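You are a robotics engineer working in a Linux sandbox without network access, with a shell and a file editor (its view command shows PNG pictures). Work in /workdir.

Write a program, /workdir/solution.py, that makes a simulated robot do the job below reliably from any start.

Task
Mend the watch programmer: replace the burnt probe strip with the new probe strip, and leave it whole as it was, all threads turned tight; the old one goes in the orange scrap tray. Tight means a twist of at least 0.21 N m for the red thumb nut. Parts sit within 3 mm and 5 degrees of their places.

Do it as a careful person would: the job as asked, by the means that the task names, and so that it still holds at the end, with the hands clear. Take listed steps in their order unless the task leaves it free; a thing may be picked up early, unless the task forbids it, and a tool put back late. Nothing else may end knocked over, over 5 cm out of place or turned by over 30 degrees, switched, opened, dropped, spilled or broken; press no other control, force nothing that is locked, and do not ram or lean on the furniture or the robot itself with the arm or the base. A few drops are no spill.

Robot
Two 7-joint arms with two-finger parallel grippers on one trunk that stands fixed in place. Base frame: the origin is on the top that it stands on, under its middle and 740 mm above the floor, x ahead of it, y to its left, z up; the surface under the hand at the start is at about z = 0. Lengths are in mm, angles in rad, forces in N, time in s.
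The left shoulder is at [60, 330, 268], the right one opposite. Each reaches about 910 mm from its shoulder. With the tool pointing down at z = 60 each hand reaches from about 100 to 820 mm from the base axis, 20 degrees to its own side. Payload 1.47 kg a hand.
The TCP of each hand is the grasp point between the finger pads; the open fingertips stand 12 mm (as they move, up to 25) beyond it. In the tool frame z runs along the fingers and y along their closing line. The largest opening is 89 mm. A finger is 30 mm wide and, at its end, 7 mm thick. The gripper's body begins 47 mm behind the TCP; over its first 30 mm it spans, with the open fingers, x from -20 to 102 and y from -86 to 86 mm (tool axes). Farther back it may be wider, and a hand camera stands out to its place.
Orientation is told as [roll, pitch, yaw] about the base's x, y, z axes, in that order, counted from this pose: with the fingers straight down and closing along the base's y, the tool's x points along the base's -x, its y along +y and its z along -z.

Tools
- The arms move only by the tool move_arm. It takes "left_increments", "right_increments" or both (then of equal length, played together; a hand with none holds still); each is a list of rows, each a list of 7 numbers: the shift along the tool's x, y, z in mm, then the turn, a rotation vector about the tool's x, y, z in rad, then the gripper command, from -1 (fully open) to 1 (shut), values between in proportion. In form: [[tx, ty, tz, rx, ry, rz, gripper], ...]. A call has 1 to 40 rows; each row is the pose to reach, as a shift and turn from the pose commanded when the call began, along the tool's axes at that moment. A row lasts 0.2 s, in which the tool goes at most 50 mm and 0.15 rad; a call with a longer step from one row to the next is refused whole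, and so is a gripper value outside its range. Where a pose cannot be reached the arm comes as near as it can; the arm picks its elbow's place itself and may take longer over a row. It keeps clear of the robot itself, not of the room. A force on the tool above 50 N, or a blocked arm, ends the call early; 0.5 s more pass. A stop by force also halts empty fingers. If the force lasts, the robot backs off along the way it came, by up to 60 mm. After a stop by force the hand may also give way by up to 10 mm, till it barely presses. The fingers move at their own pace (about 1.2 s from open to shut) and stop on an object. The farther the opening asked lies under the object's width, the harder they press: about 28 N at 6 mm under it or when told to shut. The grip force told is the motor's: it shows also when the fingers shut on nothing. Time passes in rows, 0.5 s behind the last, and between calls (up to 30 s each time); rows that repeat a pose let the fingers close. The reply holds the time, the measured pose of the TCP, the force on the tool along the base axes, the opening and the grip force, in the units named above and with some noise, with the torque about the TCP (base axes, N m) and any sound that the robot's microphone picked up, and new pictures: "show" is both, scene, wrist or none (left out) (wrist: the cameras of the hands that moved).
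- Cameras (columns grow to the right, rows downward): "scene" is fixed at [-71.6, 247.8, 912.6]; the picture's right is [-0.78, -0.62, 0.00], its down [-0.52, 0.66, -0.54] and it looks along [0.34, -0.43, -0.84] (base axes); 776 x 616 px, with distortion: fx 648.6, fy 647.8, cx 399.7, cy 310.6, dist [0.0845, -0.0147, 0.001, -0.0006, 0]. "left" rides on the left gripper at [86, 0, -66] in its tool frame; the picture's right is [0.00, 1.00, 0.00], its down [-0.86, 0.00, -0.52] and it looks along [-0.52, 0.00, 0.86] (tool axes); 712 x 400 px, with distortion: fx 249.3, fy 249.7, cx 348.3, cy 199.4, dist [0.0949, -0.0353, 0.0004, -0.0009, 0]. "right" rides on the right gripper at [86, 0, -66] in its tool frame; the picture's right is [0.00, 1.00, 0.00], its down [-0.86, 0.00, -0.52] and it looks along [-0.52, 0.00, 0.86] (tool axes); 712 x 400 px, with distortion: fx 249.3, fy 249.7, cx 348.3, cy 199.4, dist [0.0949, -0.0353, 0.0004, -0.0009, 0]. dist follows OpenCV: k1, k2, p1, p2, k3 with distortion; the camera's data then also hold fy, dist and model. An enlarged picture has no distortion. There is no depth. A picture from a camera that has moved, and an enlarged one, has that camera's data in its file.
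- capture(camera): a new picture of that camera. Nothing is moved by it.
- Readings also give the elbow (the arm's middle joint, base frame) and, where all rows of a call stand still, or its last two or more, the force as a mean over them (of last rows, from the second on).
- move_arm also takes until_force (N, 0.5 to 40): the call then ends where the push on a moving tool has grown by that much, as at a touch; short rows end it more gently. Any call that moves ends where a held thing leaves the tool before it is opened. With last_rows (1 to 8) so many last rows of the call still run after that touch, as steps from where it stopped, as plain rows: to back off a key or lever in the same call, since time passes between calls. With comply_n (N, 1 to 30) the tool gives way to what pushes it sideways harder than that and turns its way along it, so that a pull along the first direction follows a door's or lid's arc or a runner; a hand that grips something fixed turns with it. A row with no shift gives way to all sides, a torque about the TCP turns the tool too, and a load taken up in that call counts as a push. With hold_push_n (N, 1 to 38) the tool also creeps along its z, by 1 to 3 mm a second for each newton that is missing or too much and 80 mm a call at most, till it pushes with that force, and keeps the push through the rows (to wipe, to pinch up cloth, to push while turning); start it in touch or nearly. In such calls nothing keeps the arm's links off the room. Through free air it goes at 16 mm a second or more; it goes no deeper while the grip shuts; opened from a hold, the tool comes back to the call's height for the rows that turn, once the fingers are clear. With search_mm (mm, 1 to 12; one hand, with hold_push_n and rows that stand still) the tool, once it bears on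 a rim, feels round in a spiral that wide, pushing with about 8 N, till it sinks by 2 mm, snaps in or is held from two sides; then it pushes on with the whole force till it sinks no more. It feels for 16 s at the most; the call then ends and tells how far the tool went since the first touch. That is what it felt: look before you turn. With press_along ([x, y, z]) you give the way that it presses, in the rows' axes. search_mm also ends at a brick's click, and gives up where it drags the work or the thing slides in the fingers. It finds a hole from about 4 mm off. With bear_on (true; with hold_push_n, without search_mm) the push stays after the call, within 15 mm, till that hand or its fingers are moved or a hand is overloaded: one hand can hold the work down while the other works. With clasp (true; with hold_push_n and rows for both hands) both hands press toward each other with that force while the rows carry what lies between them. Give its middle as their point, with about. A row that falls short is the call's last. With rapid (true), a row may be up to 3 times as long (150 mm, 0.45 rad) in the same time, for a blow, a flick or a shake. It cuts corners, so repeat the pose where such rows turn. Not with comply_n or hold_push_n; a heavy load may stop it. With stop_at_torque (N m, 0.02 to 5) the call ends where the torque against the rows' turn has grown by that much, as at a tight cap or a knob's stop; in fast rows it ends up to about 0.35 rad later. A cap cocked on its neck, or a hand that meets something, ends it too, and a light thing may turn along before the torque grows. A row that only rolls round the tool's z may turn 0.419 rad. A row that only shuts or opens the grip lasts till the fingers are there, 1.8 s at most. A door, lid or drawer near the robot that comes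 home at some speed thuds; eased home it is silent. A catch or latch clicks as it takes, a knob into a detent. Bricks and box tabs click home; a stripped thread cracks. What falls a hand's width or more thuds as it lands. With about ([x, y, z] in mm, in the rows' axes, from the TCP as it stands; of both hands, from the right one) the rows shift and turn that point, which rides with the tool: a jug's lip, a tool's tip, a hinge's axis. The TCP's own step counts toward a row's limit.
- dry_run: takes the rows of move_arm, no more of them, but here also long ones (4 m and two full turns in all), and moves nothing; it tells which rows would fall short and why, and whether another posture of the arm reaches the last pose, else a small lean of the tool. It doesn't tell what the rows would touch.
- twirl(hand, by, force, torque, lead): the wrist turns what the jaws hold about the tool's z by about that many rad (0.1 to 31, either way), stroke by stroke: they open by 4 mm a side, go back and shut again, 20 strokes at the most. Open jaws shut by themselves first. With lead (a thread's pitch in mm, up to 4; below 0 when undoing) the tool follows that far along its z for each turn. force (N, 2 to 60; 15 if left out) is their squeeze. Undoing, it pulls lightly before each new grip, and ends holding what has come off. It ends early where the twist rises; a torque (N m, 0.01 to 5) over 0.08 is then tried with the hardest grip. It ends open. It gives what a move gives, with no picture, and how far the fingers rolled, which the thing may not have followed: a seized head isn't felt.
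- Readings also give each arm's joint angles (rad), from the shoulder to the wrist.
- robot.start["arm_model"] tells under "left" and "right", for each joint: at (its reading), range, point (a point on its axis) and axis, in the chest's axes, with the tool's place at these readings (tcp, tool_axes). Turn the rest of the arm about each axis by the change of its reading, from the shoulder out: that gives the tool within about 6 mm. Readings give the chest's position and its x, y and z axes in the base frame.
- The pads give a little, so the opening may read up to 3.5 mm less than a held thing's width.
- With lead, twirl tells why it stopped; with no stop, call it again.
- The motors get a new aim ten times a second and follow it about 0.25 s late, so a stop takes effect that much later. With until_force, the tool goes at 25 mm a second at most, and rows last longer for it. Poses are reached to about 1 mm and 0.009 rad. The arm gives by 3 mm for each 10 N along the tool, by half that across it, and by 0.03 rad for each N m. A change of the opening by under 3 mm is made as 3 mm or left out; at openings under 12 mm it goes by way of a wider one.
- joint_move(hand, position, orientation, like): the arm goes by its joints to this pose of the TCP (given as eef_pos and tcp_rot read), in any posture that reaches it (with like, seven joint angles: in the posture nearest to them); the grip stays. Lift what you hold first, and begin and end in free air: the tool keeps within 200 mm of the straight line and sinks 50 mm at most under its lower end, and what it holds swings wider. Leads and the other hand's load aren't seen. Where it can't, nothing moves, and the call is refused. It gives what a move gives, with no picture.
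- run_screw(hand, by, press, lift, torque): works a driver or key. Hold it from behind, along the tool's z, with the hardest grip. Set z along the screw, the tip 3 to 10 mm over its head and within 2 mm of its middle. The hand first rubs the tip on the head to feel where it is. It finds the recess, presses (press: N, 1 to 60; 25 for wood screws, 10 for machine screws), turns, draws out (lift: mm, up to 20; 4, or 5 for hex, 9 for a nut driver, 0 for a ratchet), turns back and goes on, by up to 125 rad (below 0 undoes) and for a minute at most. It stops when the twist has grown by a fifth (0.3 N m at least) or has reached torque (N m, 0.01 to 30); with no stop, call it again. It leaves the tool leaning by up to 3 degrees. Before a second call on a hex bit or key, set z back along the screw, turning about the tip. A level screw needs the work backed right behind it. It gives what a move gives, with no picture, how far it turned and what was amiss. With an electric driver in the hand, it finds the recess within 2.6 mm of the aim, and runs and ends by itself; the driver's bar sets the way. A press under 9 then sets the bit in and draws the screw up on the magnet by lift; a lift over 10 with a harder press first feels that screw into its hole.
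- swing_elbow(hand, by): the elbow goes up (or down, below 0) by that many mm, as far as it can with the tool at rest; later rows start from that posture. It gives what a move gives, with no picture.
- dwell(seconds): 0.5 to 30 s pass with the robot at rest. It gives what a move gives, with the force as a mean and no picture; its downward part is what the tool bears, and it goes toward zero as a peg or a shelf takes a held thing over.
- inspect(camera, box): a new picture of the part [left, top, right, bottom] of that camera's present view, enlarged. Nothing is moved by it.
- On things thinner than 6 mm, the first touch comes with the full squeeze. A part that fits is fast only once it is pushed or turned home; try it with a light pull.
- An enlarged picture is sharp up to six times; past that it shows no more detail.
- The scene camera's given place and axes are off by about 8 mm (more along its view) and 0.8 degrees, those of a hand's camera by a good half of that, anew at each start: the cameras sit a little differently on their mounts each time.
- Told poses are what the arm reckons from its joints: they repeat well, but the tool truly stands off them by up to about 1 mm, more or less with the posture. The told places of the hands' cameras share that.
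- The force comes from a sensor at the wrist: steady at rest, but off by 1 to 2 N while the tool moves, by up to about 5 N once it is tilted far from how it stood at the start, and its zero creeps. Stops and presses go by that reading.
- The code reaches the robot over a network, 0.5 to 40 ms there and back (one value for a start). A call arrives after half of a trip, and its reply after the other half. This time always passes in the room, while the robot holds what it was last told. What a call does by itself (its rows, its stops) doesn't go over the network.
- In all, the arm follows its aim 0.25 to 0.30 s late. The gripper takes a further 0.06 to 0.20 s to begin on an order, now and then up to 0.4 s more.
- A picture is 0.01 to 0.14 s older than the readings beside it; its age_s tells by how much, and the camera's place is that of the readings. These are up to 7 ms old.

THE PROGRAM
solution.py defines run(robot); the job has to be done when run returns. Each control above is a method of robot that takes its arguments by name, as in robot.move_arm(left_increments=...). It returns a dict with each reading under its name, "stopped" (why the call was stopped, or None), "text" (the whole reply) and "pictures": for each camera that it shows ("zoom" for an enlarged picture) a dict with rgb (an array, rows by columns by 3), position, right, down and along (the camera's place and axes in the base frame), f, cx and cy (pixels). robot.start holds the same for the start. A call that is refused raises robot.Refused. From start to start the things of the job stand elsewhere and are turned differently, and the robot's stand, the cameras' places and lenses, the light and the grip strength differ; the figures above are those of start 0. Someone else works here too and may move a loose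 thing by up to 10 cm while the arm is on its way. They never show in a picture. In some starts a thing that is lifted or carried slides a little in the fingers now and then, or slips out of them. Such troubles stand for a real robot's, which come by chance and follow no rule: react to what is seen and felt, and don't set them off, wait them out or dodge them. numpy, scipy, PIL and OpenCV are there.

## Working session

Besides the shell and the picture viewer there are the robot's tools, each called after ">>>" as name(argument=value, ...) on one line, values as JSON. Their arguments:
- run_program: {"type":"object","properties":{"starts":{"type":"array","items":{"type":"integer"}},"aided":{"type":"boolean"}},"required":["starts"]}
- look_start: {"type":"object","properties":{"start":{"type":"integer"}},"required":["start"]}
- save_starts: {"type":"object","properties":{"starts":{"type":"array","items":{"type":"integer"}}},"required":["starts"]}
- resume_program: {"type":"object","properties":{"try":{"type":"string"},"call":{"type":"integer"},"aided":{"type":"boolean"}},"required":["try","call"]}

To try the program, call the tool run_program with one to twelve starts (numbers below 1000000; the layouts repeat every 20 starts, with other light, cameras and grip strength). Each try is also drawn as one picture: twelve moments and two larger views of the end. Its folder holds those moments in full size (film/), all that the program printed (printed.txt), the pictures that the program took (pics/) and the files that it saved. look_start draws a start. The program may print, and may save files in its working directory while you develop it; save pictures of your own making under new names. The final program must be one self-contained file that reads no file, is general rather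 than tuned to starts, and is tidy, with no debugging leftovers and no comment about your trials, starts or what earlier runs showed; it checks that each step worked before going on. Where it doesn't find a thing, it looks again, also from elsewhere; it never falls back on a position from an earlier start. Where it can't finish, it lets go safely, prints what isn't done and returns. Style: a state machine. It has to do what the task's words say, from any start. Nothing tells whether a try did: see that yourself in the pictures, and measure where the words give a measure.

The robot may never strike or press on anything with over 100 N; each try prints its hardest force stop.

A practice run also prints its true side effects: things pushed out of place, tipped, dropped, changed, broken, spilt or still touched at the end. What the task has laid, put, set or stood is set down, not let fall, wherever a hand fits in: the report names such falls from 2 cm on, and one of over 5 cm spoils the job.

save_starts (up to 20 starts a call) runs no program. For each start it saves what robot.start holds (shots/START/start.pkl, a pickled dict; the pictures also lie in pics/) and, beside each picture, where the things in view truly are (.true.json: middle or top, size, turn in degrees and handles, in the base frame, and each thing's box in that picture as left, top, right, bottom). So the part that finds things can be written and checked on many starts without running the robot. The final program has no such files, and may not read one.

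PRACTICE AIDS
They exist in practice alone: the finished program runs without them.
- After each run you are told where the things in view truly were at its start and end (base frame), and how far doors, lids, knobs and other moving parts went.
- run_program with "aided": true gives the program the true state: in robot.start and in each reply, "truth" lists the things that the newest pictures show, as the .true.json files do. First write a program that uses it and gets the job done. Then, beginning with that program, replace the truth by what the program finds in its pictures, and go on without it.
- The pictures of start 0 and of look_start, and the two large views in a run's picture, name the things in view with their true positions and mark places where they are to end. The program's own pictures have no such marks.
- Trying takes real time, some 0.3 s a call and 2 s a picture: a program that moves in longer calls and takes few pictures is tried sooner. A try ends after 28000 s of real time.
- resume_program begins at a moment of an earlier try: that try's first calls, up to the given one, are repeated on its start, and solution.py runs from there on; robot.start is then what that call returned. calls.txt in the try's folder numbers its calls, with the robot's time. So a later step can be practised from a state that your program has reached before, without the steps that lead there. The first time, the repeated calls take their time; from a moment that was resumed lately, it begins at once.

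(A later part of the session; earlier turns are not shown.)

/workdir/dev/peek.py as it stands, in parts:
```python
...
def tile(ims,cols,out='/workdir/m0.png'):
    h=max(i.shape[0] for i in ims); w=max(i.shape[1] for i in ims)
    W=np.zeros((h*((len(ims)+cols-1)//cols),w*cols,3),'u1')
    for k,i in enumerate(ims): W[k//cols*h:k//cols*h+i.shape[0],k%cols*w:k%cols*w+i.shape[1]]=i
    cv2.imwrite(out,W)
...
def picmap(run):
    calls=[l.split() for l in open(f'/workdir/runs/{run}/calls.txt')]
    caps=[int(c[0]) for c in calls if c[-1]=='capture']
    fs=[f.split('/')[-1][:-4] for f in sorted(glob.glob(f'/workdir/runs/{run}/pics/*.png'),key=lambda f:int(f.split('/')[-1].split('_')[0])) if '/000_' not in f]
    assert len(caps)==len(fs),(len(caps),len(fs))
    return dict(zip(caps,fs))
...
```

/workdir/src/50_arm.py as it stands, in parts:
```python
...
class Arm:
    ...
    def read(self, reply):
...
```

>>> run_program(starts=[2,3,4,6,7,14], aided=true)

```text
start 2: the program ran to its end; ended at 452 s after 284 calls; force stops 0; side effects: none; picture: runs/031_start2/film.png
truly, at the start (base frame, mm): new probe strip middle [201.0, 242.0, 10.0], turned 169.0 degrees; nest plate middle [380.0, 95.0, 53.0], turned -90.0 degrees; clamp bar middle [380.0, 95.0, 75.0], turned -90.0 degrees; blue watch module middle [380.0, 170.0, 60.0], turned -90.0 degrees; blue watch module middle [380.0, 120.0, 60.0], turned -90.0 degrees; blue watch module middle [380.0, 70.0, 60.0], turned -90.0 degrees; blue watch module middle [380.0, 20.0, 60.0], turned -90.0 degrees; red thumb nut middle [380.0, 210.0, 93.0], turned -90.0 degrees; red thumb nut middle [380.0, -20.0, 93.0], turned -90.0 degrees; orange scrap tray top [430.0, -225.0, 4.0], turned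 -90.0 degrees; leaflet middle [609.0, 223.0, 133.0], turned -90.0 degrees; orange scrap tray middle [430.0, -225.0, 17.0], turned -90.0 degrees
truly, at the end (base frame, mm): new probe strip middle [201.0, 242.0, 10.0], turned 169.0 degrees; nest plate middle [178.0, -128.0, 6.0], turned 0.0 degrees; clamp bar middle [323.0, 336.0, 9.0], turned 0.0 degrees; blue watch module middle [103.0, -127.0, 14.0], turned 0.0 degrees; blue watch module middle [153.0, -127.0, 14.0], turned 0.0 degrees; blue watch module middle [203.0, -128.0, 14.0], turned 0.0 degrees; blue watch module middle [253.0, -128.0, 14.0], turned 0.0 degrees; red thumb nut middle [239.0, 96.0, 10.0], turned -157.0 degrees; red thumb nut middle [239.0, 0.0, 10.0], turned -83.0 degrees; burnt probe strip middle [472.0, 113.0, 10.0], turned -93.0 degrees; orange scrap tray top [430.0, -225.0, 4.0], turned -90.0 degrees
Setback in CARRY: it slipped out of the right hand
Setback in PLAN: no hand can take the burnt probe strip to its place
Setback in SEARCH: stopped (right hand): the arm was blocked (forearm on something outside); the commanded pos
Setback in PLAN: no hand can take the burnt probe strip to its place
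Setback in SEARCH: stopped (right hand): the arm was blocked (forearm on something outside); the commanded pos
Setback in SEARCH: stopped (right hand): the arm was blocked (forearm on something outside); the commanded pos
... 9
Setback in PLAN: no hand can take the burnt probe strip to its place
SUMMARY calls 284 clock 452 left ['burnt probe strip in the scrap tray']

start 3: the program ran to its end; ended at 370 s after 206 calls; force stops 7, the hardest at 246 N; side effects: none; picture: runs/031_start3/film.png
truly, at the start (base frame, mm): new probe strip middle [171.0, 140.0, 10.0], turned 3.0 degrees; nest plate middle [230.0, -205.0, 53.0], turned -90.0 degrees; clamp bar middle [230.0, -205.0, 75.0], turned -90.0 degrees; blue watch module middle [230.0, -130.0, 60.0], turned -90.0 degrees; blue watch module middle [230.0, -180.0, 60.0], turned -90.0 degrees; blue watch module middle [230.0, -230.0, 60.0], turned -90.0 degrees; blue watch module middle [230.0, -280.0, 60.0], turned -90.0 degrees; red thumb nut middle [230.0, -90.0, 93.0], turned -90.0 degrees; red thumb nut middle [230.0, -320.0, 93.0], turned -90.0 degrees; orange scrap tray top [280.0, -525.0, 4.0], turned -90.0 degrees; leaflet middle [475.0, -125.0, 133.0], turned -94.0 degrees; orange scrap tray middle [280.0, -525.0, 17.0], turned -90.0 degrees
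truly, at the end (base frame, mm): new probe strip middle [171.0, 140.0, 10.0], turned 3.0 degrees; nest plate middle [230.0, -205.0, 53.0], turned -90.0 degrees; clamp bar middle [230.0, -205.0, 75.0], turned -90.0 degrees; blue watch module middle [230.0, -130.0, 61.0], turned -90.0 degrees; blue watch module middle [230.0, -180.0, 61.0], turned -90.0 degrees; blue watch module middle [230.0, -230.0, 61.0], turned -90.0 degrees; blue watch module middle [230.0, -280.0, 61.0], turned -90.0 degrees; red thumb nut middle [289.0, 16.0, 10.0], turned -8.0 degrees; red thumb nut middle [192.0, 32.0, 10.0], turned 45.0 degrees; orange scrap tray top [280.0, -525.0, 4.0], turned -90.0 degrees
Setback in GRASP: the clamp bar is no longer under the hand
Setback in SIGHT: stopped (left hand): the force on the tool passed its limit at 149 N (the readings are from 
Setback in FIND: stopped in row 2 (left hand): the force on the tool passed its limit at 50 N (the readings ar
Setback in FIND: stopped in row 2 (left hand): the force on the tool passed its limit at 62 N (the readings ar
Setback in SIGHT: stopped (left hand): the force on the tool passed its limit at 85 N (the readings are from a
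Setback in FIND: stopped in row 2 (left hand): the force on the tool passed its limit at 84 N (the readings ar
... 9
Setback in FIND: stopped in row 2 (left hand): the force on the tool passed its limit at 81 N (the readings ar
SUMMARY calls 206 clock 370 left ['clamp bar on the table']

start 4: the program ran to its end; ended at 865 s after 517 calls; force stops 0; side effects: none; picture: runs/031_start4/film.png
truly, at the start (base frame, mm): new probe strip middle [255.0, 382.0, 10.0], turned -178.0 degrees; nest plate middle [230.0, -55.0, 53.0], turned -90.0 degrees; clamp bar middle [230.0, -55.0, 75.0], turned -90.0 degrees; blue watch module middle [230.0, 20.0, 60.0], turned -90.0 degrees; blue watch module middle [230.0, -30.0, 60.0], turned -90.0 degrees; blue watch module middle [230.0, -80.0, 60.0], turned -90.0 degrees; blue watch module middle [230.0, -130.0, 60.0], turned -90.0 degrees; red thumb nut middle [230.0, 60.0, 93.0], turned -90.0 degrees; red thumb nut middle [230.0, -170.0, 93.0], turned -90.0 degrees; orange scrap tray top [280.0, -375.0, 4.0], turned -90.0 degrees; leaflet middle [446.0, 7.0, 133.0], turned -96.0 degrees; orange scrap tray middle [280.0, -375.0, 17.0], turned -90.0 degrees
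truly, at the end (base frame, mm): nest plate middle [230.0, -56.0, 53.0], turned -90.0 degrees; clamp bar middle [230.0, -54.0, 75.0], turned -90.0 degrees; blue watch module middle [230.0, 20.0, 60.0], turned -90.0 degrees; blue watch module middle [230.0, -31.0, 60.0], turned -90.0 degrees; blue watch module middle [230.0, -81.0, 60.0], turned -90.0 degrees; blue watch module middle [231.0, -131.0, 60.0], turned -90.0 degrees; red thumb nut middle [230.0, 60.0, 93.0], turned -82.0 degrees; red thumb nut middle [230.0, -170.0, 93.0], turned 124.0 degrees; burnt probe strip middle [282.0, -376.0, 14.0], turned 90.0 degrees; orange scrap tray top [280.0, -375.0, 4.0], turned -90.0 degrees
SUMMARY calls 517 clock 865 left []

start 6: the program ran to its end; ended at 896 s after 521 calls; force stops 0; side effects: none; picture: runs/031_start6/film.png
truly, at the start (base frame, mm): new probe strip middle [276.0, 245.0, 10.0], turned -86.0 degrees; nest plate middle [230.0, -55.0, 53.0], turned -90.0 degrees; clamp bar middle [230.0, -55.0, 75.0], turned -90.0 degrees; blue watch module middle [230.0, 20.0, 60.0], turned -90.0 degrees; blue watch module middle [230.0, -30.0, 60.0], turned -90.0 degrees; blue watch module middle [230.0, -80.0, 60.0], turned -90.0 degrees; blue watch module middle [230.0, -130.0, 60.0], turned -90.0 degrees; red thumb nut middle [230.0, 60.0, 93.0], turned -90.0 degrees; red thumb nut middle [230.0, -170.0, 93.0], turned -90.0 degrees; orange scrap tray top [280.0, -375.0, 4.0], turned -90.0 degrees; leaflet middle [509.0, 65.0, 133.0], turned -92.0 degrees; orange scrap tray middle [280.0, -375.0, 17.0], turned -90.0 degrees
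truly, at the end (base frame, mm): nest plate middle [230.0, -55.0, 53.0], turned -90.0 degrees; clamp bar middle [231.0, -55.0, 75.0], turned -90.0 degrees; blue watch module middle [229.0, 20.0, 60.0], turned -90.0 degrees; blue watch module middle [230.0, -30.0, 60.0], turned -90.0 degrees; blue watch module middle [230.0, -80.0, 60.0], turned -90.0 degrees; blue watch module middle [230.0, -130.0, 60.0], turned -90.0 degrees; red thumb nut middle [230.0, 60.0, 93.0], turned -25.0 degrees; red thumb nut middle [230.0, -170.0, 93.0], turned -30.0 degrees; burnt probe strip middle [281.0, -378.0, 14.0], turned 90.0 degrees; orange scrap tray top [280.0, -375.0, 4.0], turned -90.0 degrees
SUMMARY calls 521 clock 896 left []

start 7: the program ran to its end; ended at 516 s after 317 calls; force stops 0; side effects: none; picture: runs/031_start7/film.png
truly, at the start (base frame, mm): new probe strip middle [285.0, 62.0, 10.0], turned 160.0 degrees; nest plate middle [280.0, -155.0, 53.0], turned -90.0 degrees; clamp bar middle [280.0, -155.0, 75.0], turned -90.0 degrees; blue watch module middle [280.0, -80.0, 60.0], turned -90.0 degrees; blue watch module middle [280.0, -130.0, 60.0], turned -90.0 degrees; blue watch module middle [280.0, -180.0, 60.0], turned -90.0 degrees; blue watch module middle [280.0, -230.0, 60.0], turned -90.0 degrees; red thumb nut middle [280.0, -40.0, 93.0], turned -90.0 degrees; red thumb nut middle [280.0, -270.0, 93.0], turned -90.0 degrees; orange scrap tray top [330.0, -475.0, 4.0], turned -90.0 degrees; orange scrap tray middle [330.0, -475.0, 17.0], turned -90.0 degrees; leaflet middle [528.0, -226.0, 133.0], turned -96.0 degrees
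truly, at the end (base frame, mm): new probe strip middle [280.0, -155.0, 45.0], turned 90.0 degrees; nest plate middle [260.0, -155.0, 74.0], turned -100.0 degrees; clamp bar middle [227.0, 176.0, 9.0], turned -179.0 degrees; blue watch module middle [271.0, -86.0, 100.0], turned -100.0 degrees; blue watch module middle [262.0, -133.0, 88.0], turned -100.0 degrees; blue watch module middle [254.0, -181.0, 75.0], turned -100.0 degrees; blue watch module middle [246.0, -229.0, 63.0], turned -100.0 degrees; red thumb nut middle [144.0, -96.0, 10.0], turned -96.0 degrees; red thumb nut middle [161.0, 15.0, 10.0], turned 30.0 degrees; burnt probe strip middle [334.0, -477.0, 14.0], turned 90.0 degrees; orange scrap tray top [330.0, -475.0, 4.0], turned -90.0 degrees
Setback in ENTER: it slipped out of the right hand
Setback in PLAN: no hand can take the nest plate to its place
Setback in PLAN: no hand can take the nest plate to its place
Setback in PLAN: no hand can take the nest plate to its place
Setback in PLAN: no hand can take the nest plate to its place
Setback in PLAN: no hand can take the nest plate to its place
... 9
Setback in PLAN: no hand can take the nest plate to its place
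SUMMARY calls 317 clock 516 left ['nest plate on the programmer']

start 14: the program ran to its end; ended at 571 s after 386 calls; force stops 0; side effects: none; picture: runs/031_start14/film.png
truly, at the start (base frame, mm): new probe strip middle [114.0, 71.0, 10.0], turned 106.0 degrees; nest plate middle [230.0, -205.0, 53.0], turned -90.0 degrees; clamp bar middle [230.0, -205.0, 75.0], turned -90.0 degrees; blue watch module middle [230.0, -130.0, 60.0], turned -90.0 degrees; blue watch module middle [230.0, -180.0, 60.0], turned -90.0 degrees; blue watch module middle [230.0, -230.0, 60.0], turned -90.0 degrees; blue watch module middle [230.0, -280.0, 60.0], turned -90.0 degrees; red thumb nut middle [230.0, -90.0, 93.0], turned -90.0 degrees; red thumb nut middle [230.0, -320.0, 93.0], turned -90.0 degrees; orange scrap tray top [280.0, -525.0, 4.0], turned -90.0 degrees; orange scrap tray middle [280.0, -525.0, 17.0], turned -90.0 degrees; leaflet middle [464.0, -145.0, 133.0], turned -85.0 degrees
truly, at the end (base frame, mm): new probe strip middle [114.0, 71.0, 10.0], turned 106.0 degrees; nest plate middle [302.0, 224.0, 6.0], turned 0.0 degrees; clamp bar middle [145.0, -547.0, 9.0], turned 90.0 degrees; blue watch module middle [227.0, 225.0, 14.0], turned 0.0 degrees; blue watch module middle [277.0, 225.0, 14.0], turned 0.0 degrees; blue watch module middle [327.0, 225.0, 14.0], turned 0.0 degrees; blue watch module middle [377.0, 224.0, 14.0], turned 0.0 degrees; red thumb nut middle [224.0, 33.0, 10.0], turned -53.0 degrees; red thumb nut middle [272.0, 112.0, 10.0], turned 45.0 degrees; burnt probe strip middle [238.0, -215.0, 48.0], turned -98.0 degrees; orange scrap tray top [280.0, -525.0, 4.0], turned -90.0 degrees
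Setback in CARRY: it slipped out of the right hand
Setback in SEARCH: the burnt probe strip is nowhere to be seen
Setback in SEARCH: the burnt probe strip is nowhere to be seen
Setback in SEARCH: the burnt probe strip is nowhere to be seen
Setback in SEARCH: the burnt probe strip is nowhere to be seen
Setback in SEARCH: the burnt probe strip is nowhere to be seen
... 9
Setback in SEARCH: the burnt probe strip is nowhere to be seen
SUMMARY calls 386 clock 571 left ['burnt probe strip in the scrap tray']
```

```bash
cd /workdir; python3 dev/st.py 031; awk '/SIGHT clamp bar/{f=1} f' runs/031_start3/log.txt | cut -c1-200 | head -50; head -8 runs/031_start3/log.txt; cat runs/031_start3/printed.txt | tail -5 | cut -c1-300
```

```text
2 
3 
4 s3 s3 s1 e(0.6,0.7) p41 c(1.0,0.0,2) e(-0.2,0.9) b15 c(-1.0,-0.1,-1) e(0.7,1.0) n7 n7 0.35 0.43
6 s2 s-0 e(-0.5,-0.2) p41 c(-0.1,0.1,0) NECK-1.6 c(0.6,-0.3,-0) e(0.9,0.4) b16 c(-0.6,-0.2,1) e(2.5,1.8) n13 n7 0.39 0.45
7 s1 e(0.5,1.3)
14 
[130 291s] SIGHT clamp bar right tool [-30.   0.] roll 0.8 -> TABLE [ 144. -546.] 90 roll -0.3
   fit 0.69 [ 0.4  0.1 -0. ] [ 0  0 -3] at [ 229.8 -205.5   66. ]
   off [[-112.6, 0.5, 0.0], [113.4, -0.2, -0.0]]
[132 295s] GRASP  
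   fit 0.57 [ 0.2 -0.  -0. ] [ 0  0 -1] at [ 229.8 -205.7   66. ]
Setback in GRASP: the clamp bar is no longer under the hand
[138 299s] RECOVER  
[140 301s] FIND  
   fit 0.51 [ 1.   0.3 -1.4] [-3 -3 -6] at [ 230.  -206.    64.6]
   fit 0.40 [ 0.6  0.2 -5.6] [  2 -28  -8] at [ 229.9 -205.7   68.4]
   fit 0.39 [ 1.5 -0.  -7.3] [  3 -10  -5] at [ 229.7 -206.6   74.7]
   fit 0.30 [-1.2 -0.3 -6.9] [ 1 -9  1] at [ 229.4 -203.9   83.1]
   fit 0.25 [ 2.  -1.7 -4.7] [ 0 24 -4] at [ 228.  -207.    93.3]
   fit 0.24 [ 0.9 -2.9  5.3] [-2 37 -1] at [ 226.9 -206.4    5.3]
   fit 0.29 [4.2 4.5 0. ] [  0   0 -12] at [ 303.8 -494.1    4. ]
[143 303s] SEARCH  
[154 315s] SIGHT clamp bar left tool [-30.   0.] roll 1.7 -> TABLE [283. 261.] 135 roll -0.4
   !! 155 stopped (left hand): the force on the tool passed its limit at 149 N (the readings are from after the stop); the commanded pose is now the measured on
Setback in SIGHT: stopped (left hand): the force on the tool passed its limit at 149 N (the readings are from after the stop); the commanded pose is now the measured one
[155 318s] RECOVER  
[157 321s] FIND  
   !! 159 stopped in row 2 (left hand): the force on the tool passed its limit at 50 N (the readings are from after the stop); the commanded pose is now the mea
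Setback in FIND: stopped in row 2 (left hand): the force on the tool passed its limit at 50 N (the readings are from after the stop); the commanded pose is now the measured one
[159 322s] RECOVER  
[161 324s] FIND  
   !! 163 stopped in row 2 (left hand): the force on the tool passed its limit at 62 N (the readings are from after the stop); the commanded pose is now the mea
Setback in FIND: stopped in row 2 (left hand): the force on the tool passed its limit at 62 N (the readings are from after the stop); the commanded pose is now the measured one
[163 325s] RECOVER  
[165 327s] FIND  
   fit 0.32 [ 4.5  6.1 -0. ] [ 0  0 33] at [638.1 235.5  -0. ]
   fit 0.39 [ 3.1 -0.6  0. ] [ 0  0 -7] at [640.4 284.9   0. ]
[168 328s] SEARCH  
[178 338s] SIGHT clamp bar left tool [-30.   0.] roll 1.7 -> TABLE [283. 261.] 135 roll -0.4
   !! 179 stopped (left hand): the force on the tool passed its limit at 85 N (the readings are from after the stop); the commanded pose is now the measured one
Setback in SIGHT: stopped (left hand): the force on the tool passed its limit at 85 N (the readings are from after the stop); the commanded pose is now the measured one
[179 342s] RECOVER  
[181 344s] FIND  
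   !! 183 stopped in row 2 (left hand): the force on the tool passed its limit at 84 N (the readings are from after the stop); the commanded pose is now the mea
Setback in FIND: stopped in row 2 (left hand): the force on the tool passed its limit at 84 N (the readings are from after the stop); the commanded pose is now the measured one
[183 345s] RECOVER  
[185 347s] FIND  
   fit 0.30 [-0.7  1.4  0. ] [ 0  0 -2] at [633.4 240.7   0. ]
   fit 0.42 [-0.3 -1.4 -0. ] [0 0 3] at [639.6 282.3  -0. ]
[188 348s] SEARCH  
[198 359s] SIGHT clamp bar left tool [-30.   0.] roll 1.7 -> TABLE [283. 261.] 135 roll -0.4
   !! 199 stopped (left hand): the force on the tool passed its limit at 246 N (the readings are from after the stop); the commanded pose is now the measured on
Setback in SIGHT: stopped (left hand): the force on the tool passed its limit at 246 N (the readings are from after the stop); the commanded pose is now the measured one
[199 362s] RECOVER  
[201 364s] FIND  
   !! 203 stopped in row 2 (left hand): the force on the tool passed its limit at 81 N (the readings are from after the stop); the commanded pose is now the mea
[0 0s] SURVEY  
[11 14s] CALIBRATE  
   cal 0.76 n=4 [ 0.51  0.34 -8.31] [-2. -7. 14.] [ 230.19 -205.71] -1.5758
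   near [-0.23 -0.28 -9.11] [-5. -4. 10.] [ 230.49 -205.97] -1.5704132367695778
   cal 0.76 n=4 [ -3.29   2.11 -11.43] [ -7.   2. -10.] [ 229.83 -205.1 ] -1.5686
   near [ -3.52   2.04 -11.42] [-9.  3. -6.] [ 229.71 -205.07] -1.5726422876904411
[38 71s] SIGHT left thumb nut right tool [-0. -0.] roll -1.8 -> TABLE [288.  16.] 93 roll 1.4
   fit 0.97 [ 0.2 -0.1 -0. ] [  0   0 -14] at [229.8 -90.3  84. ]
Setback in SIGHT: stopped (left hand): the force on the tool passed its limit at 85 N (the readings are from a
Setback in FIND: stopped in row 2 (left hand): the force on the tool passed its limit at 84 N (the readings ar
... 9
Setback in FIND: stopped in row 2 (left hand): the force on the tool passed its limit at 81 N (the readings ar
SUMMARY calls 206 clock 370 left ['clamp bar on the table']
```

View /workdir/runs/031_start3/film.png

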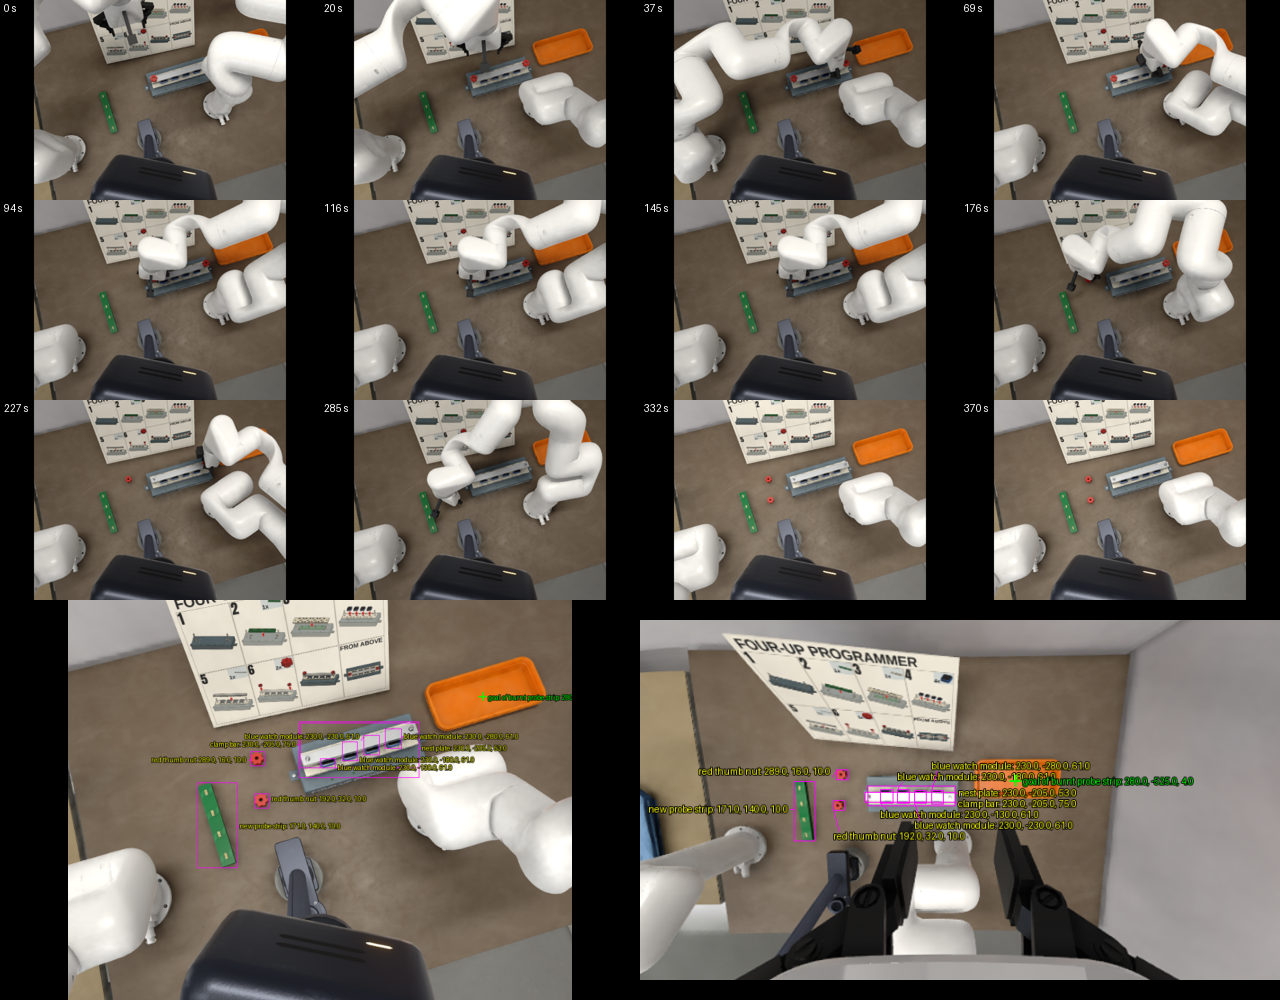

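```bash
cd /workdir && for s in 2 7 14; do echo "=== $s"; n=$(grep -n "left the tool" runs/031_start$s/log.txt | head -1 | cut -d: -f1); sed -n "$((n-12)),$((n+22))p" runs/031_start$s/log.txt | cut -c1-230; done
```

```text
=== 2
   fit 0.95 [-1.7  0.7 -0. ] [0 0 0] at [ 178.3 -127.3   -0. ]
Done: nest plate on the table.
[179 348s] SIGHT burnt probe strip right tool [-15.   0.] roll 0.6 -> TRAY [ 428. -224.] -90 roll 1.3
   fit 0.64 [ 1.2 -0.1  0. ] [0 0 1] at [380.3  93.6  35. ]
   off [[-78.8, -0.2, 0.0], [81.2, 0.0, -0.0]]
[184 356s] GRASP  
   fit 0.69 [-0.4 -0.1  0. ] [ 0  0 -1] at [380.1  94.   35. ]
   fit 0.79 [-1.6  0.   0. ] [0 0 0] at [380.   95.1  35. ]
[191 362s] LIFT  
   fit 0.84 [ 2.   0.1 -1.2] [ 0 -3  0] at [380.4  92.7  44.5]
   hold d [ 2.   0.1 -1.2] [ 0 -3  0] | true-est [ 2.2 -0.4 -1.2] span 20 est tilt 6
[193 364s] CARRY  
   !! 194 stopped in row 7 (right hand): the held thing left the tool; the commanded pose is now the measured one
Setback in CARRY: it slipped out of the right hand
[194 365s] RECOVER  
[196 368s] FIND  
   fit 0.21 [-3.1  3.3 -5. ] [  1  34 -14] at [366.1  29.   -5. ]
[199 369s] SEARCH  
Setback in PLAN: no hand can take the burnt probe strip to its place
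[210 381s] RECOVER  
[210 381s] FIND  
[210 381s] SEARCH  
   !! 224 stopped (right hand): the arm was blocked (forearm on something outside); the commanded pose is now the measured one
Setback in SEARCH: stopped (right hand): the arm was blocked (forearm on something outside); the commanded pose is now the measured one
[224 396s] RECOVER  
[224 396s] FIND  
[224 396s] SEARCH  
Setback in PLAN: no hand can take the burnt probe strip to its place
[233 403s] RECOVER  
[233 403s] FIND  
[233 403s] SEARCH  
   !! 247 stopped (right hand): the arm was blocked (forearm on something outside); the commanded pose is now the measured one
Setback in SEARCH: stopped (right hand): the arm was blocked (forearm on something outside); the commanded pose is now the measured one
[247 417s] RECOVER  
[247 417s] FIND  
=== 7
   fit 0.84 [-0.1  0.1  0. ] [0 0 0] at [ 123.6 -524.3    0. ]
   fit 0.84 [-0.1  0.1  0. ] [0 0 3] at [ 123.6 -524.3    0. ]
[229 426s] GRASP  
   fit 0.82 [-0.7 -0.1 -0. ] [0 0 0] at [ 124.2 -524.8   -0. ]
   fit 0.78 [-0.2  0.  -0. ] [ 0  0 -4] at [ 123.8 -524.4    0. ]
[238 434s] LIFT  
   fit 0.92 [-0.1 -0.   0. ] [0 0 0] at [ 123.5 -524.    11.1]
   hold d [-0.1 -0.   0. ] [0 0 0] | true-est [-0.4  0.4  0.2] span 14 est tilt 5
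[240 435s] CARRY  
   fit 0.33 [-8.1  0.2 -1.7] [ 0 89  4] at [ 273.9 -146.8  108. ]
   hold d [0. 0. 0.] [0 0 0] | true-est [-1.3 -4.  15. ] span 109 est tilt 26
[243 446s] ENTER  
   !! 247 stopped in row 6 (right hand): the held thing left the tool; the commanded pose is now the measured one
Setback in ENTER: it slipped out of the right hand
[247 450s] RECOVER  
[249 453s] FIND  
   fit 0.30 [-0.3 -3.  -4.7] [ 0 32 -5] at [ 277.2 -154.5   42.3]
   fit 0.31 [ 1.2 -1.7  2. ] [-1 34 15] at [ 278.5 -156.1   57. ]
   fit 0.31 [ 2.7 -3.1  4.9] [ 5 37 15] at [ 277.1 -157.5   67.9]
   fit 0.31 [ 1.5 -3.5  4.7] [  7 -35  -3] at [ 276.6 -156.4   75.7]
   fit 0.31 [ 1.8 -2.9  3.1] [-1 27 -8] at [ 277.2 -156.6   82.1]
   fit 0.30 [ 2.8 -1.6  4.2] [ -2  32 -14] at [ 278.6 -157.6   91.2]
   fit 0.32 [-3.4 -1.  -3.6] [-4  3  3] at [ 279.2 -151.4   91.4]
   fit 0.30 [-2.9 -1.4 -5.4] [ 4 -6 -8] at [ 278.8 -151.9   97.6]
   fit 0.30 [ 0.5  1.3 -4.7] [  0 -20 -11] at [ 281.  -153.5   -4.7]
   fit 0.17 [-4.2 -5.7 -0. ] [  0   0 -35] at [  22.7 -323.1   -0. ]
[252 454s] SEARCH  
Setback in PLAN: no hand can take the nest plate to its place
[263 466s] RECOVER  
[263 466s] FIND  
[263 466s] SEARCH  
Setback in PLAN: no hand can take the nest plate to its place
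[272 474s] RECOVER  
[272 474s] FIND  
[272 474s] SEARCH  
=== 14
   fit 0.83 [ 2.  -0.2  0. ] [ 0  0 -2] at [302.  223.9   0. ]
Done: nest plate on the table.
[176 361s] SIGHT burnt probe strip right tool [-15.   0.] roll 0.9 -> TRAY [ 280. -524.] 90 roll -0.8
   fit 0.82 [ 0.8 -0.4 -0. ] [0 0 2] at [ 229.5 -205.8   35. ]
   off [[-79.2, -0.6, 0.0], [80.8, -0.3, -0.0]]
[178 366s] GRASP  
   fit 0.88 [0.2 0.1 0. ] [ 0  0 -1] at [ 229.6 -206.    35. ]
   fit 0.86 [-0.  -0.1  0. ] [ 0  0 -2] at [ 229.6 -205.8   35. ]
[187 374s] LIFT  
   fit 0.89 [ 0.1  0.  -0.4] [ 0 -2  1] at [ 229.5 -205.7   45.7]
   hold d [ 0.1  0.  -0.4] [ 0 -2  1] | true-est [ 0.6  0.5 -0.1] span 20 est tilt 4
[189 375s] CARRY  
   !! 190 stopped in row 7 (right hand): the held thing left the tool; the commanded pose is now the measured one
Setback in CARRY: it slipped out of the right hand
[190 377s] RECOVER  
[192 380s] FIND  
   fit 0.40 [-3.   3.3 -3.9] [ -1 -35 -22] at [ 233.2 -202.    31.1]
   fit 0.32 [-1.3 -0.2 -4.5] [  1 -16 -15] at [ 229.8 -203.6   38.5]
   fit 0.27 [2.9 1.2 4.8] [  1 -33 -17] at [ 239.6 -240.6    4.8]
[195 381s] SEARCH  
Setback in SEARCH: the burnt probe strip is nowhere to be seen
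[224 410s] RECOVER  
[224 410s] FIND  
[224 410s] SEARCH  
Setback in SEARCH: the burnt probe strip is nowhere to be seen
[251 437s] RECOVER  
[251 437s] FIND  
[251 437s] SEARCH  
Setback in SEARCH: the burnt probe strip is nowhere to be seen
[278 464s] RECOVER  
[278 464s] FIND  
[278 464s] SEARCH  
Setback in SEARCH: the burnt probe strip is nowhere to be seen
[305 491s] RECOVER  
[305 491s] FIND  
```

```bash
cd /workdir && python3 -c "
import cv2,numpy as np
ims=[cv2.imread(f'runs/031_start{s}/film.png')[600:1000] for s in (2,7,14)]
cv2.imwrite('m0.png',np.vstack(ims))"
```

```text
(no output)
```

View /workdir/m0.png

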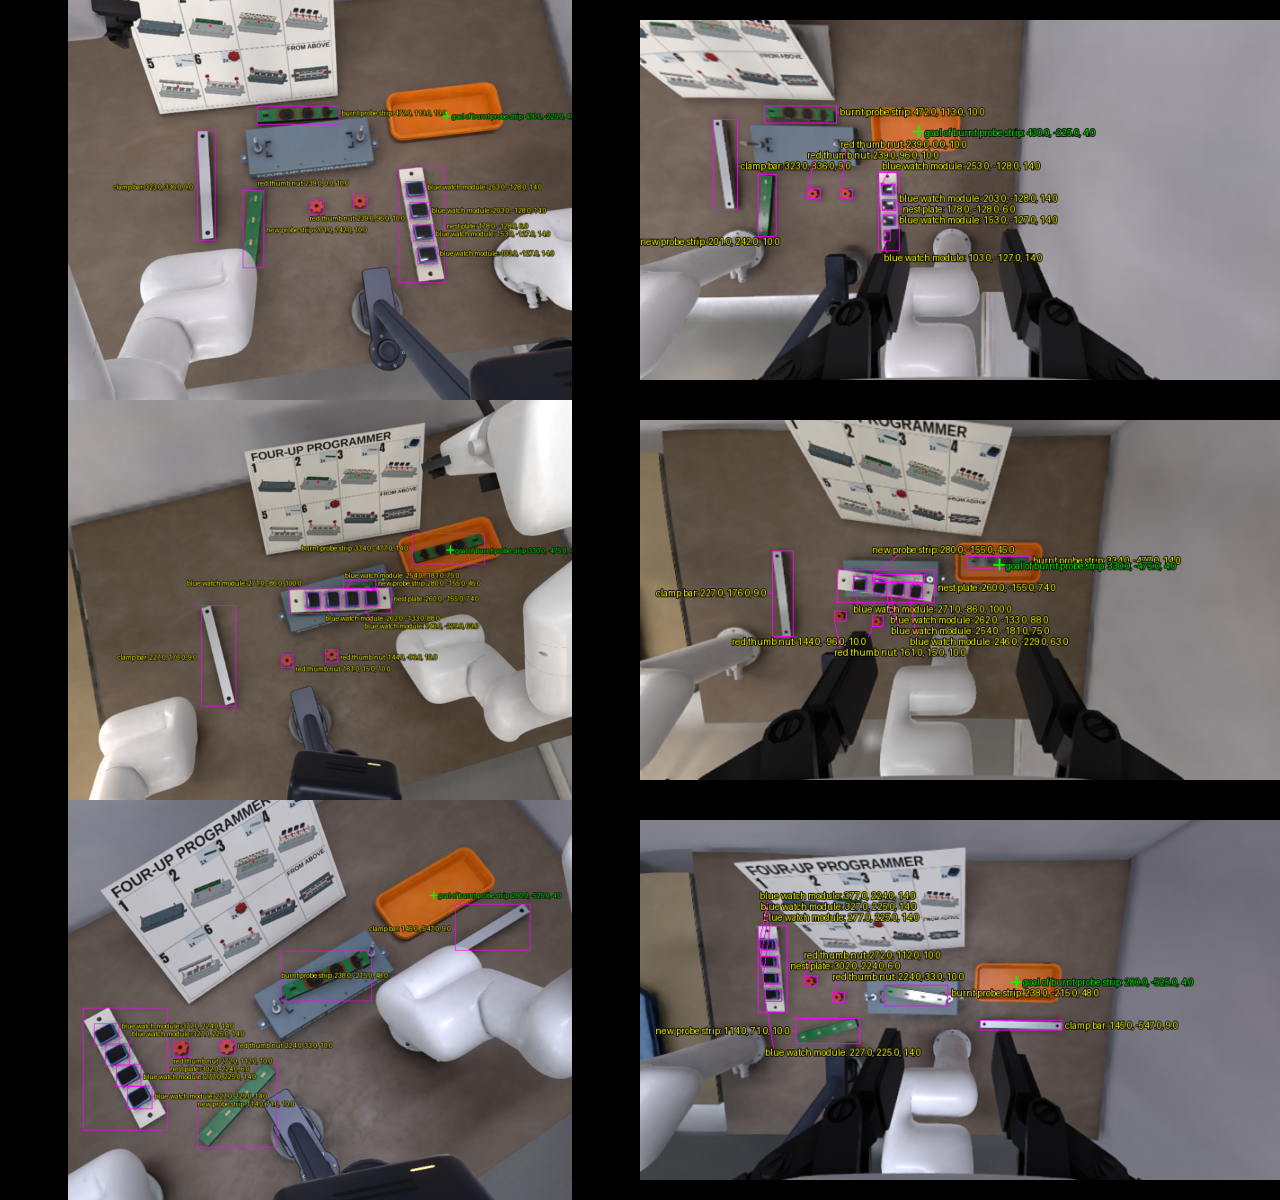

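```bash
cd /workdir && grep -E "SIGHT|hold d" runs/031_start7/log.txt | cut -c1-120; sed -n 211,225p runs/031_start2/calls.txt | tr '\n' ';'; cat > /tmp/a.py <<'EOF'
exec(open('/workdir/dev/peek.py').read())
m=picmap('031_start7'); ims=[cv2.imread(f'/workdir/runs/031_start7/pics/{m[c]}.png') for c in (240,243)]
import os
fs=sorted(os.listdir('/workdir/runs/031_start2/film')); print(fs)
m=picmap('031_start3'); ks=[c for c in m if 130<=c<=143]; print(ks)
ims+=[cv2.imread(f'/workdir/runs/031_start3/pics/{m[c]}.png') for c in ks[:2]]
tile(ims,2)
for s in (2,3,7,14):
    p=json.load(open(f'/workdir/runs/031_start{s}/pics/000_scene.json')); print(s,p['position'])
EOF
python3 /tmp/a.py
```

```text
[40 74s] SIGHT left thumb nut right tool [-0.  0.] roll -1.8 -> TABLE [144. -96.] 5 roll -0.4
   hold d [-0.2 -0.3  0.1] [0 0 0] | true-est [ 0.1 -1.  -0.1] span 19 est tilt 1
   hold d [-0.  0.  0.] [0 0 0] | true-est [-0.   0.7 -0.6] span 20 est tilt 5
[86 177s] SIGHT right thumb nut right tool [-0.  0.] roll -1.8 -> TABLE [160.  16.] 133 roll 1.1
   hold d [ 0.3  0.  -0.3] [0 0 0] | true-est [-0.4 -0.5  0.1] span 20 est tilt 6
   hold d [-0.  -0.   0.1] [0 0 0] | true-est [-0.6 -0.5  0.1] span 20 est tilt 6
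[132 283s] SIGHT clamp bar right tool [-30.   0.] roll 0.8 -> TABLE [226. 176.] -180 roll -1.2
   hold d [ 0.1  0.  -0.5] [ 0 -6  0] | true-est [ 0.2  0.1 -0.5] span 20 est tilt 8
   hold d [ 0.1 -0.2 -0.2] [ 0  1 -1] | true-est [-0.   0.6 -0.9] span 22 est tilt 9
[154 311s] SIGHT nest plate right tool [-28.   0.] roll 0.8 -> TABLE [ 124. -524.] 135 roll 0.4
   hold d [ 0.1 -0.  -0.1] [0 0 0] | true-est [-0.6 -0.2 -0.4] span 12 est tilt 6
   hold d [0. 0. 0.] [0 0 0] | true-est [ 0.4  0.2 -4.2] span 55 est tilt 9
[177 348s] SIGHT burnt probe strip right tool [-15.   0.] roll 0.9 -> TRAY [ 328. -476.] 90 roll -1.0
   hold d [ 0.1 -0.  -0.3] [0 0 0] | true-est [ 0.8  0.2 -0.6] span 19 est tilt 2
   hold d [ 0.1  0.1 -0.3] [ 0 -4  1] | true-est [ 1.  -0.5 -0.7] span 20 est tilt 3
[200 383s] SIGHT new probe strip right tool [15.  0.] roll 1.7 -> SEAT [ 280. -155.] 90 roll 0.9
   hold d [-0.  -0.   0.1] [0 1 1] | true-est [-1.  -0.4  0.4] span 20 est tilt 2
   hold d [0.1 0.1 0.3] [ 0 -5 -1] | true-est [-0.8 -0.3  0.6] span 20 est tilt 4
   hold d [-0.1 -0.   0.2] [0 3 0] | true-est [-0.9 -0.1  0.9] span 20 est tilt 5
[227 419s] SIGHT nest plate right tool [-28.   0.] roll 0.4 -> SEAT [ 280. -155.] -90 roll 0.8
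   hold d [-0.1 -0.   0. ] [0 0 0] | true-est [-0.4  0.4  0.2] span 14 est tilt 5
   hold d [0. 0. 0.] [0 0 0] | true-est [-1.3 -4.  15. ] span 109 est tilt 26
211 383.0 s joint_move;212 383.7 s move_arm;213 383.7 s capture;214 385.2 s joint_move;215 386.6 s joint_move;216 387.4 s move_arm;217 387.4 s capture;218 388.8 s joint_move;219 388.9 s capture;220 391.0 s joint_move;221 391.8 s move_arm;222 391.8 s capture;223 393.2 s joint_move;224 395.6 s joint_move;225 397.0 s joint_move;['00_0s.png', '01_20s.png', '02_48s.png', '03_84s.png', '04_109s.png', '05_137s.png', '06_176s.png', '07_220s.png', '08_280s.png', '09_365s.png', '10_411s.png', '11_452s.png']
[130, 132, 138, 141, 143]
2 [-72.0, 115.0, 1062.8]
3 [-92.8, -28.6, 1050.0]
7 [-89.5, -8.9, 1346.0]
14 [-87.7, -9.3, 1079.1]
```

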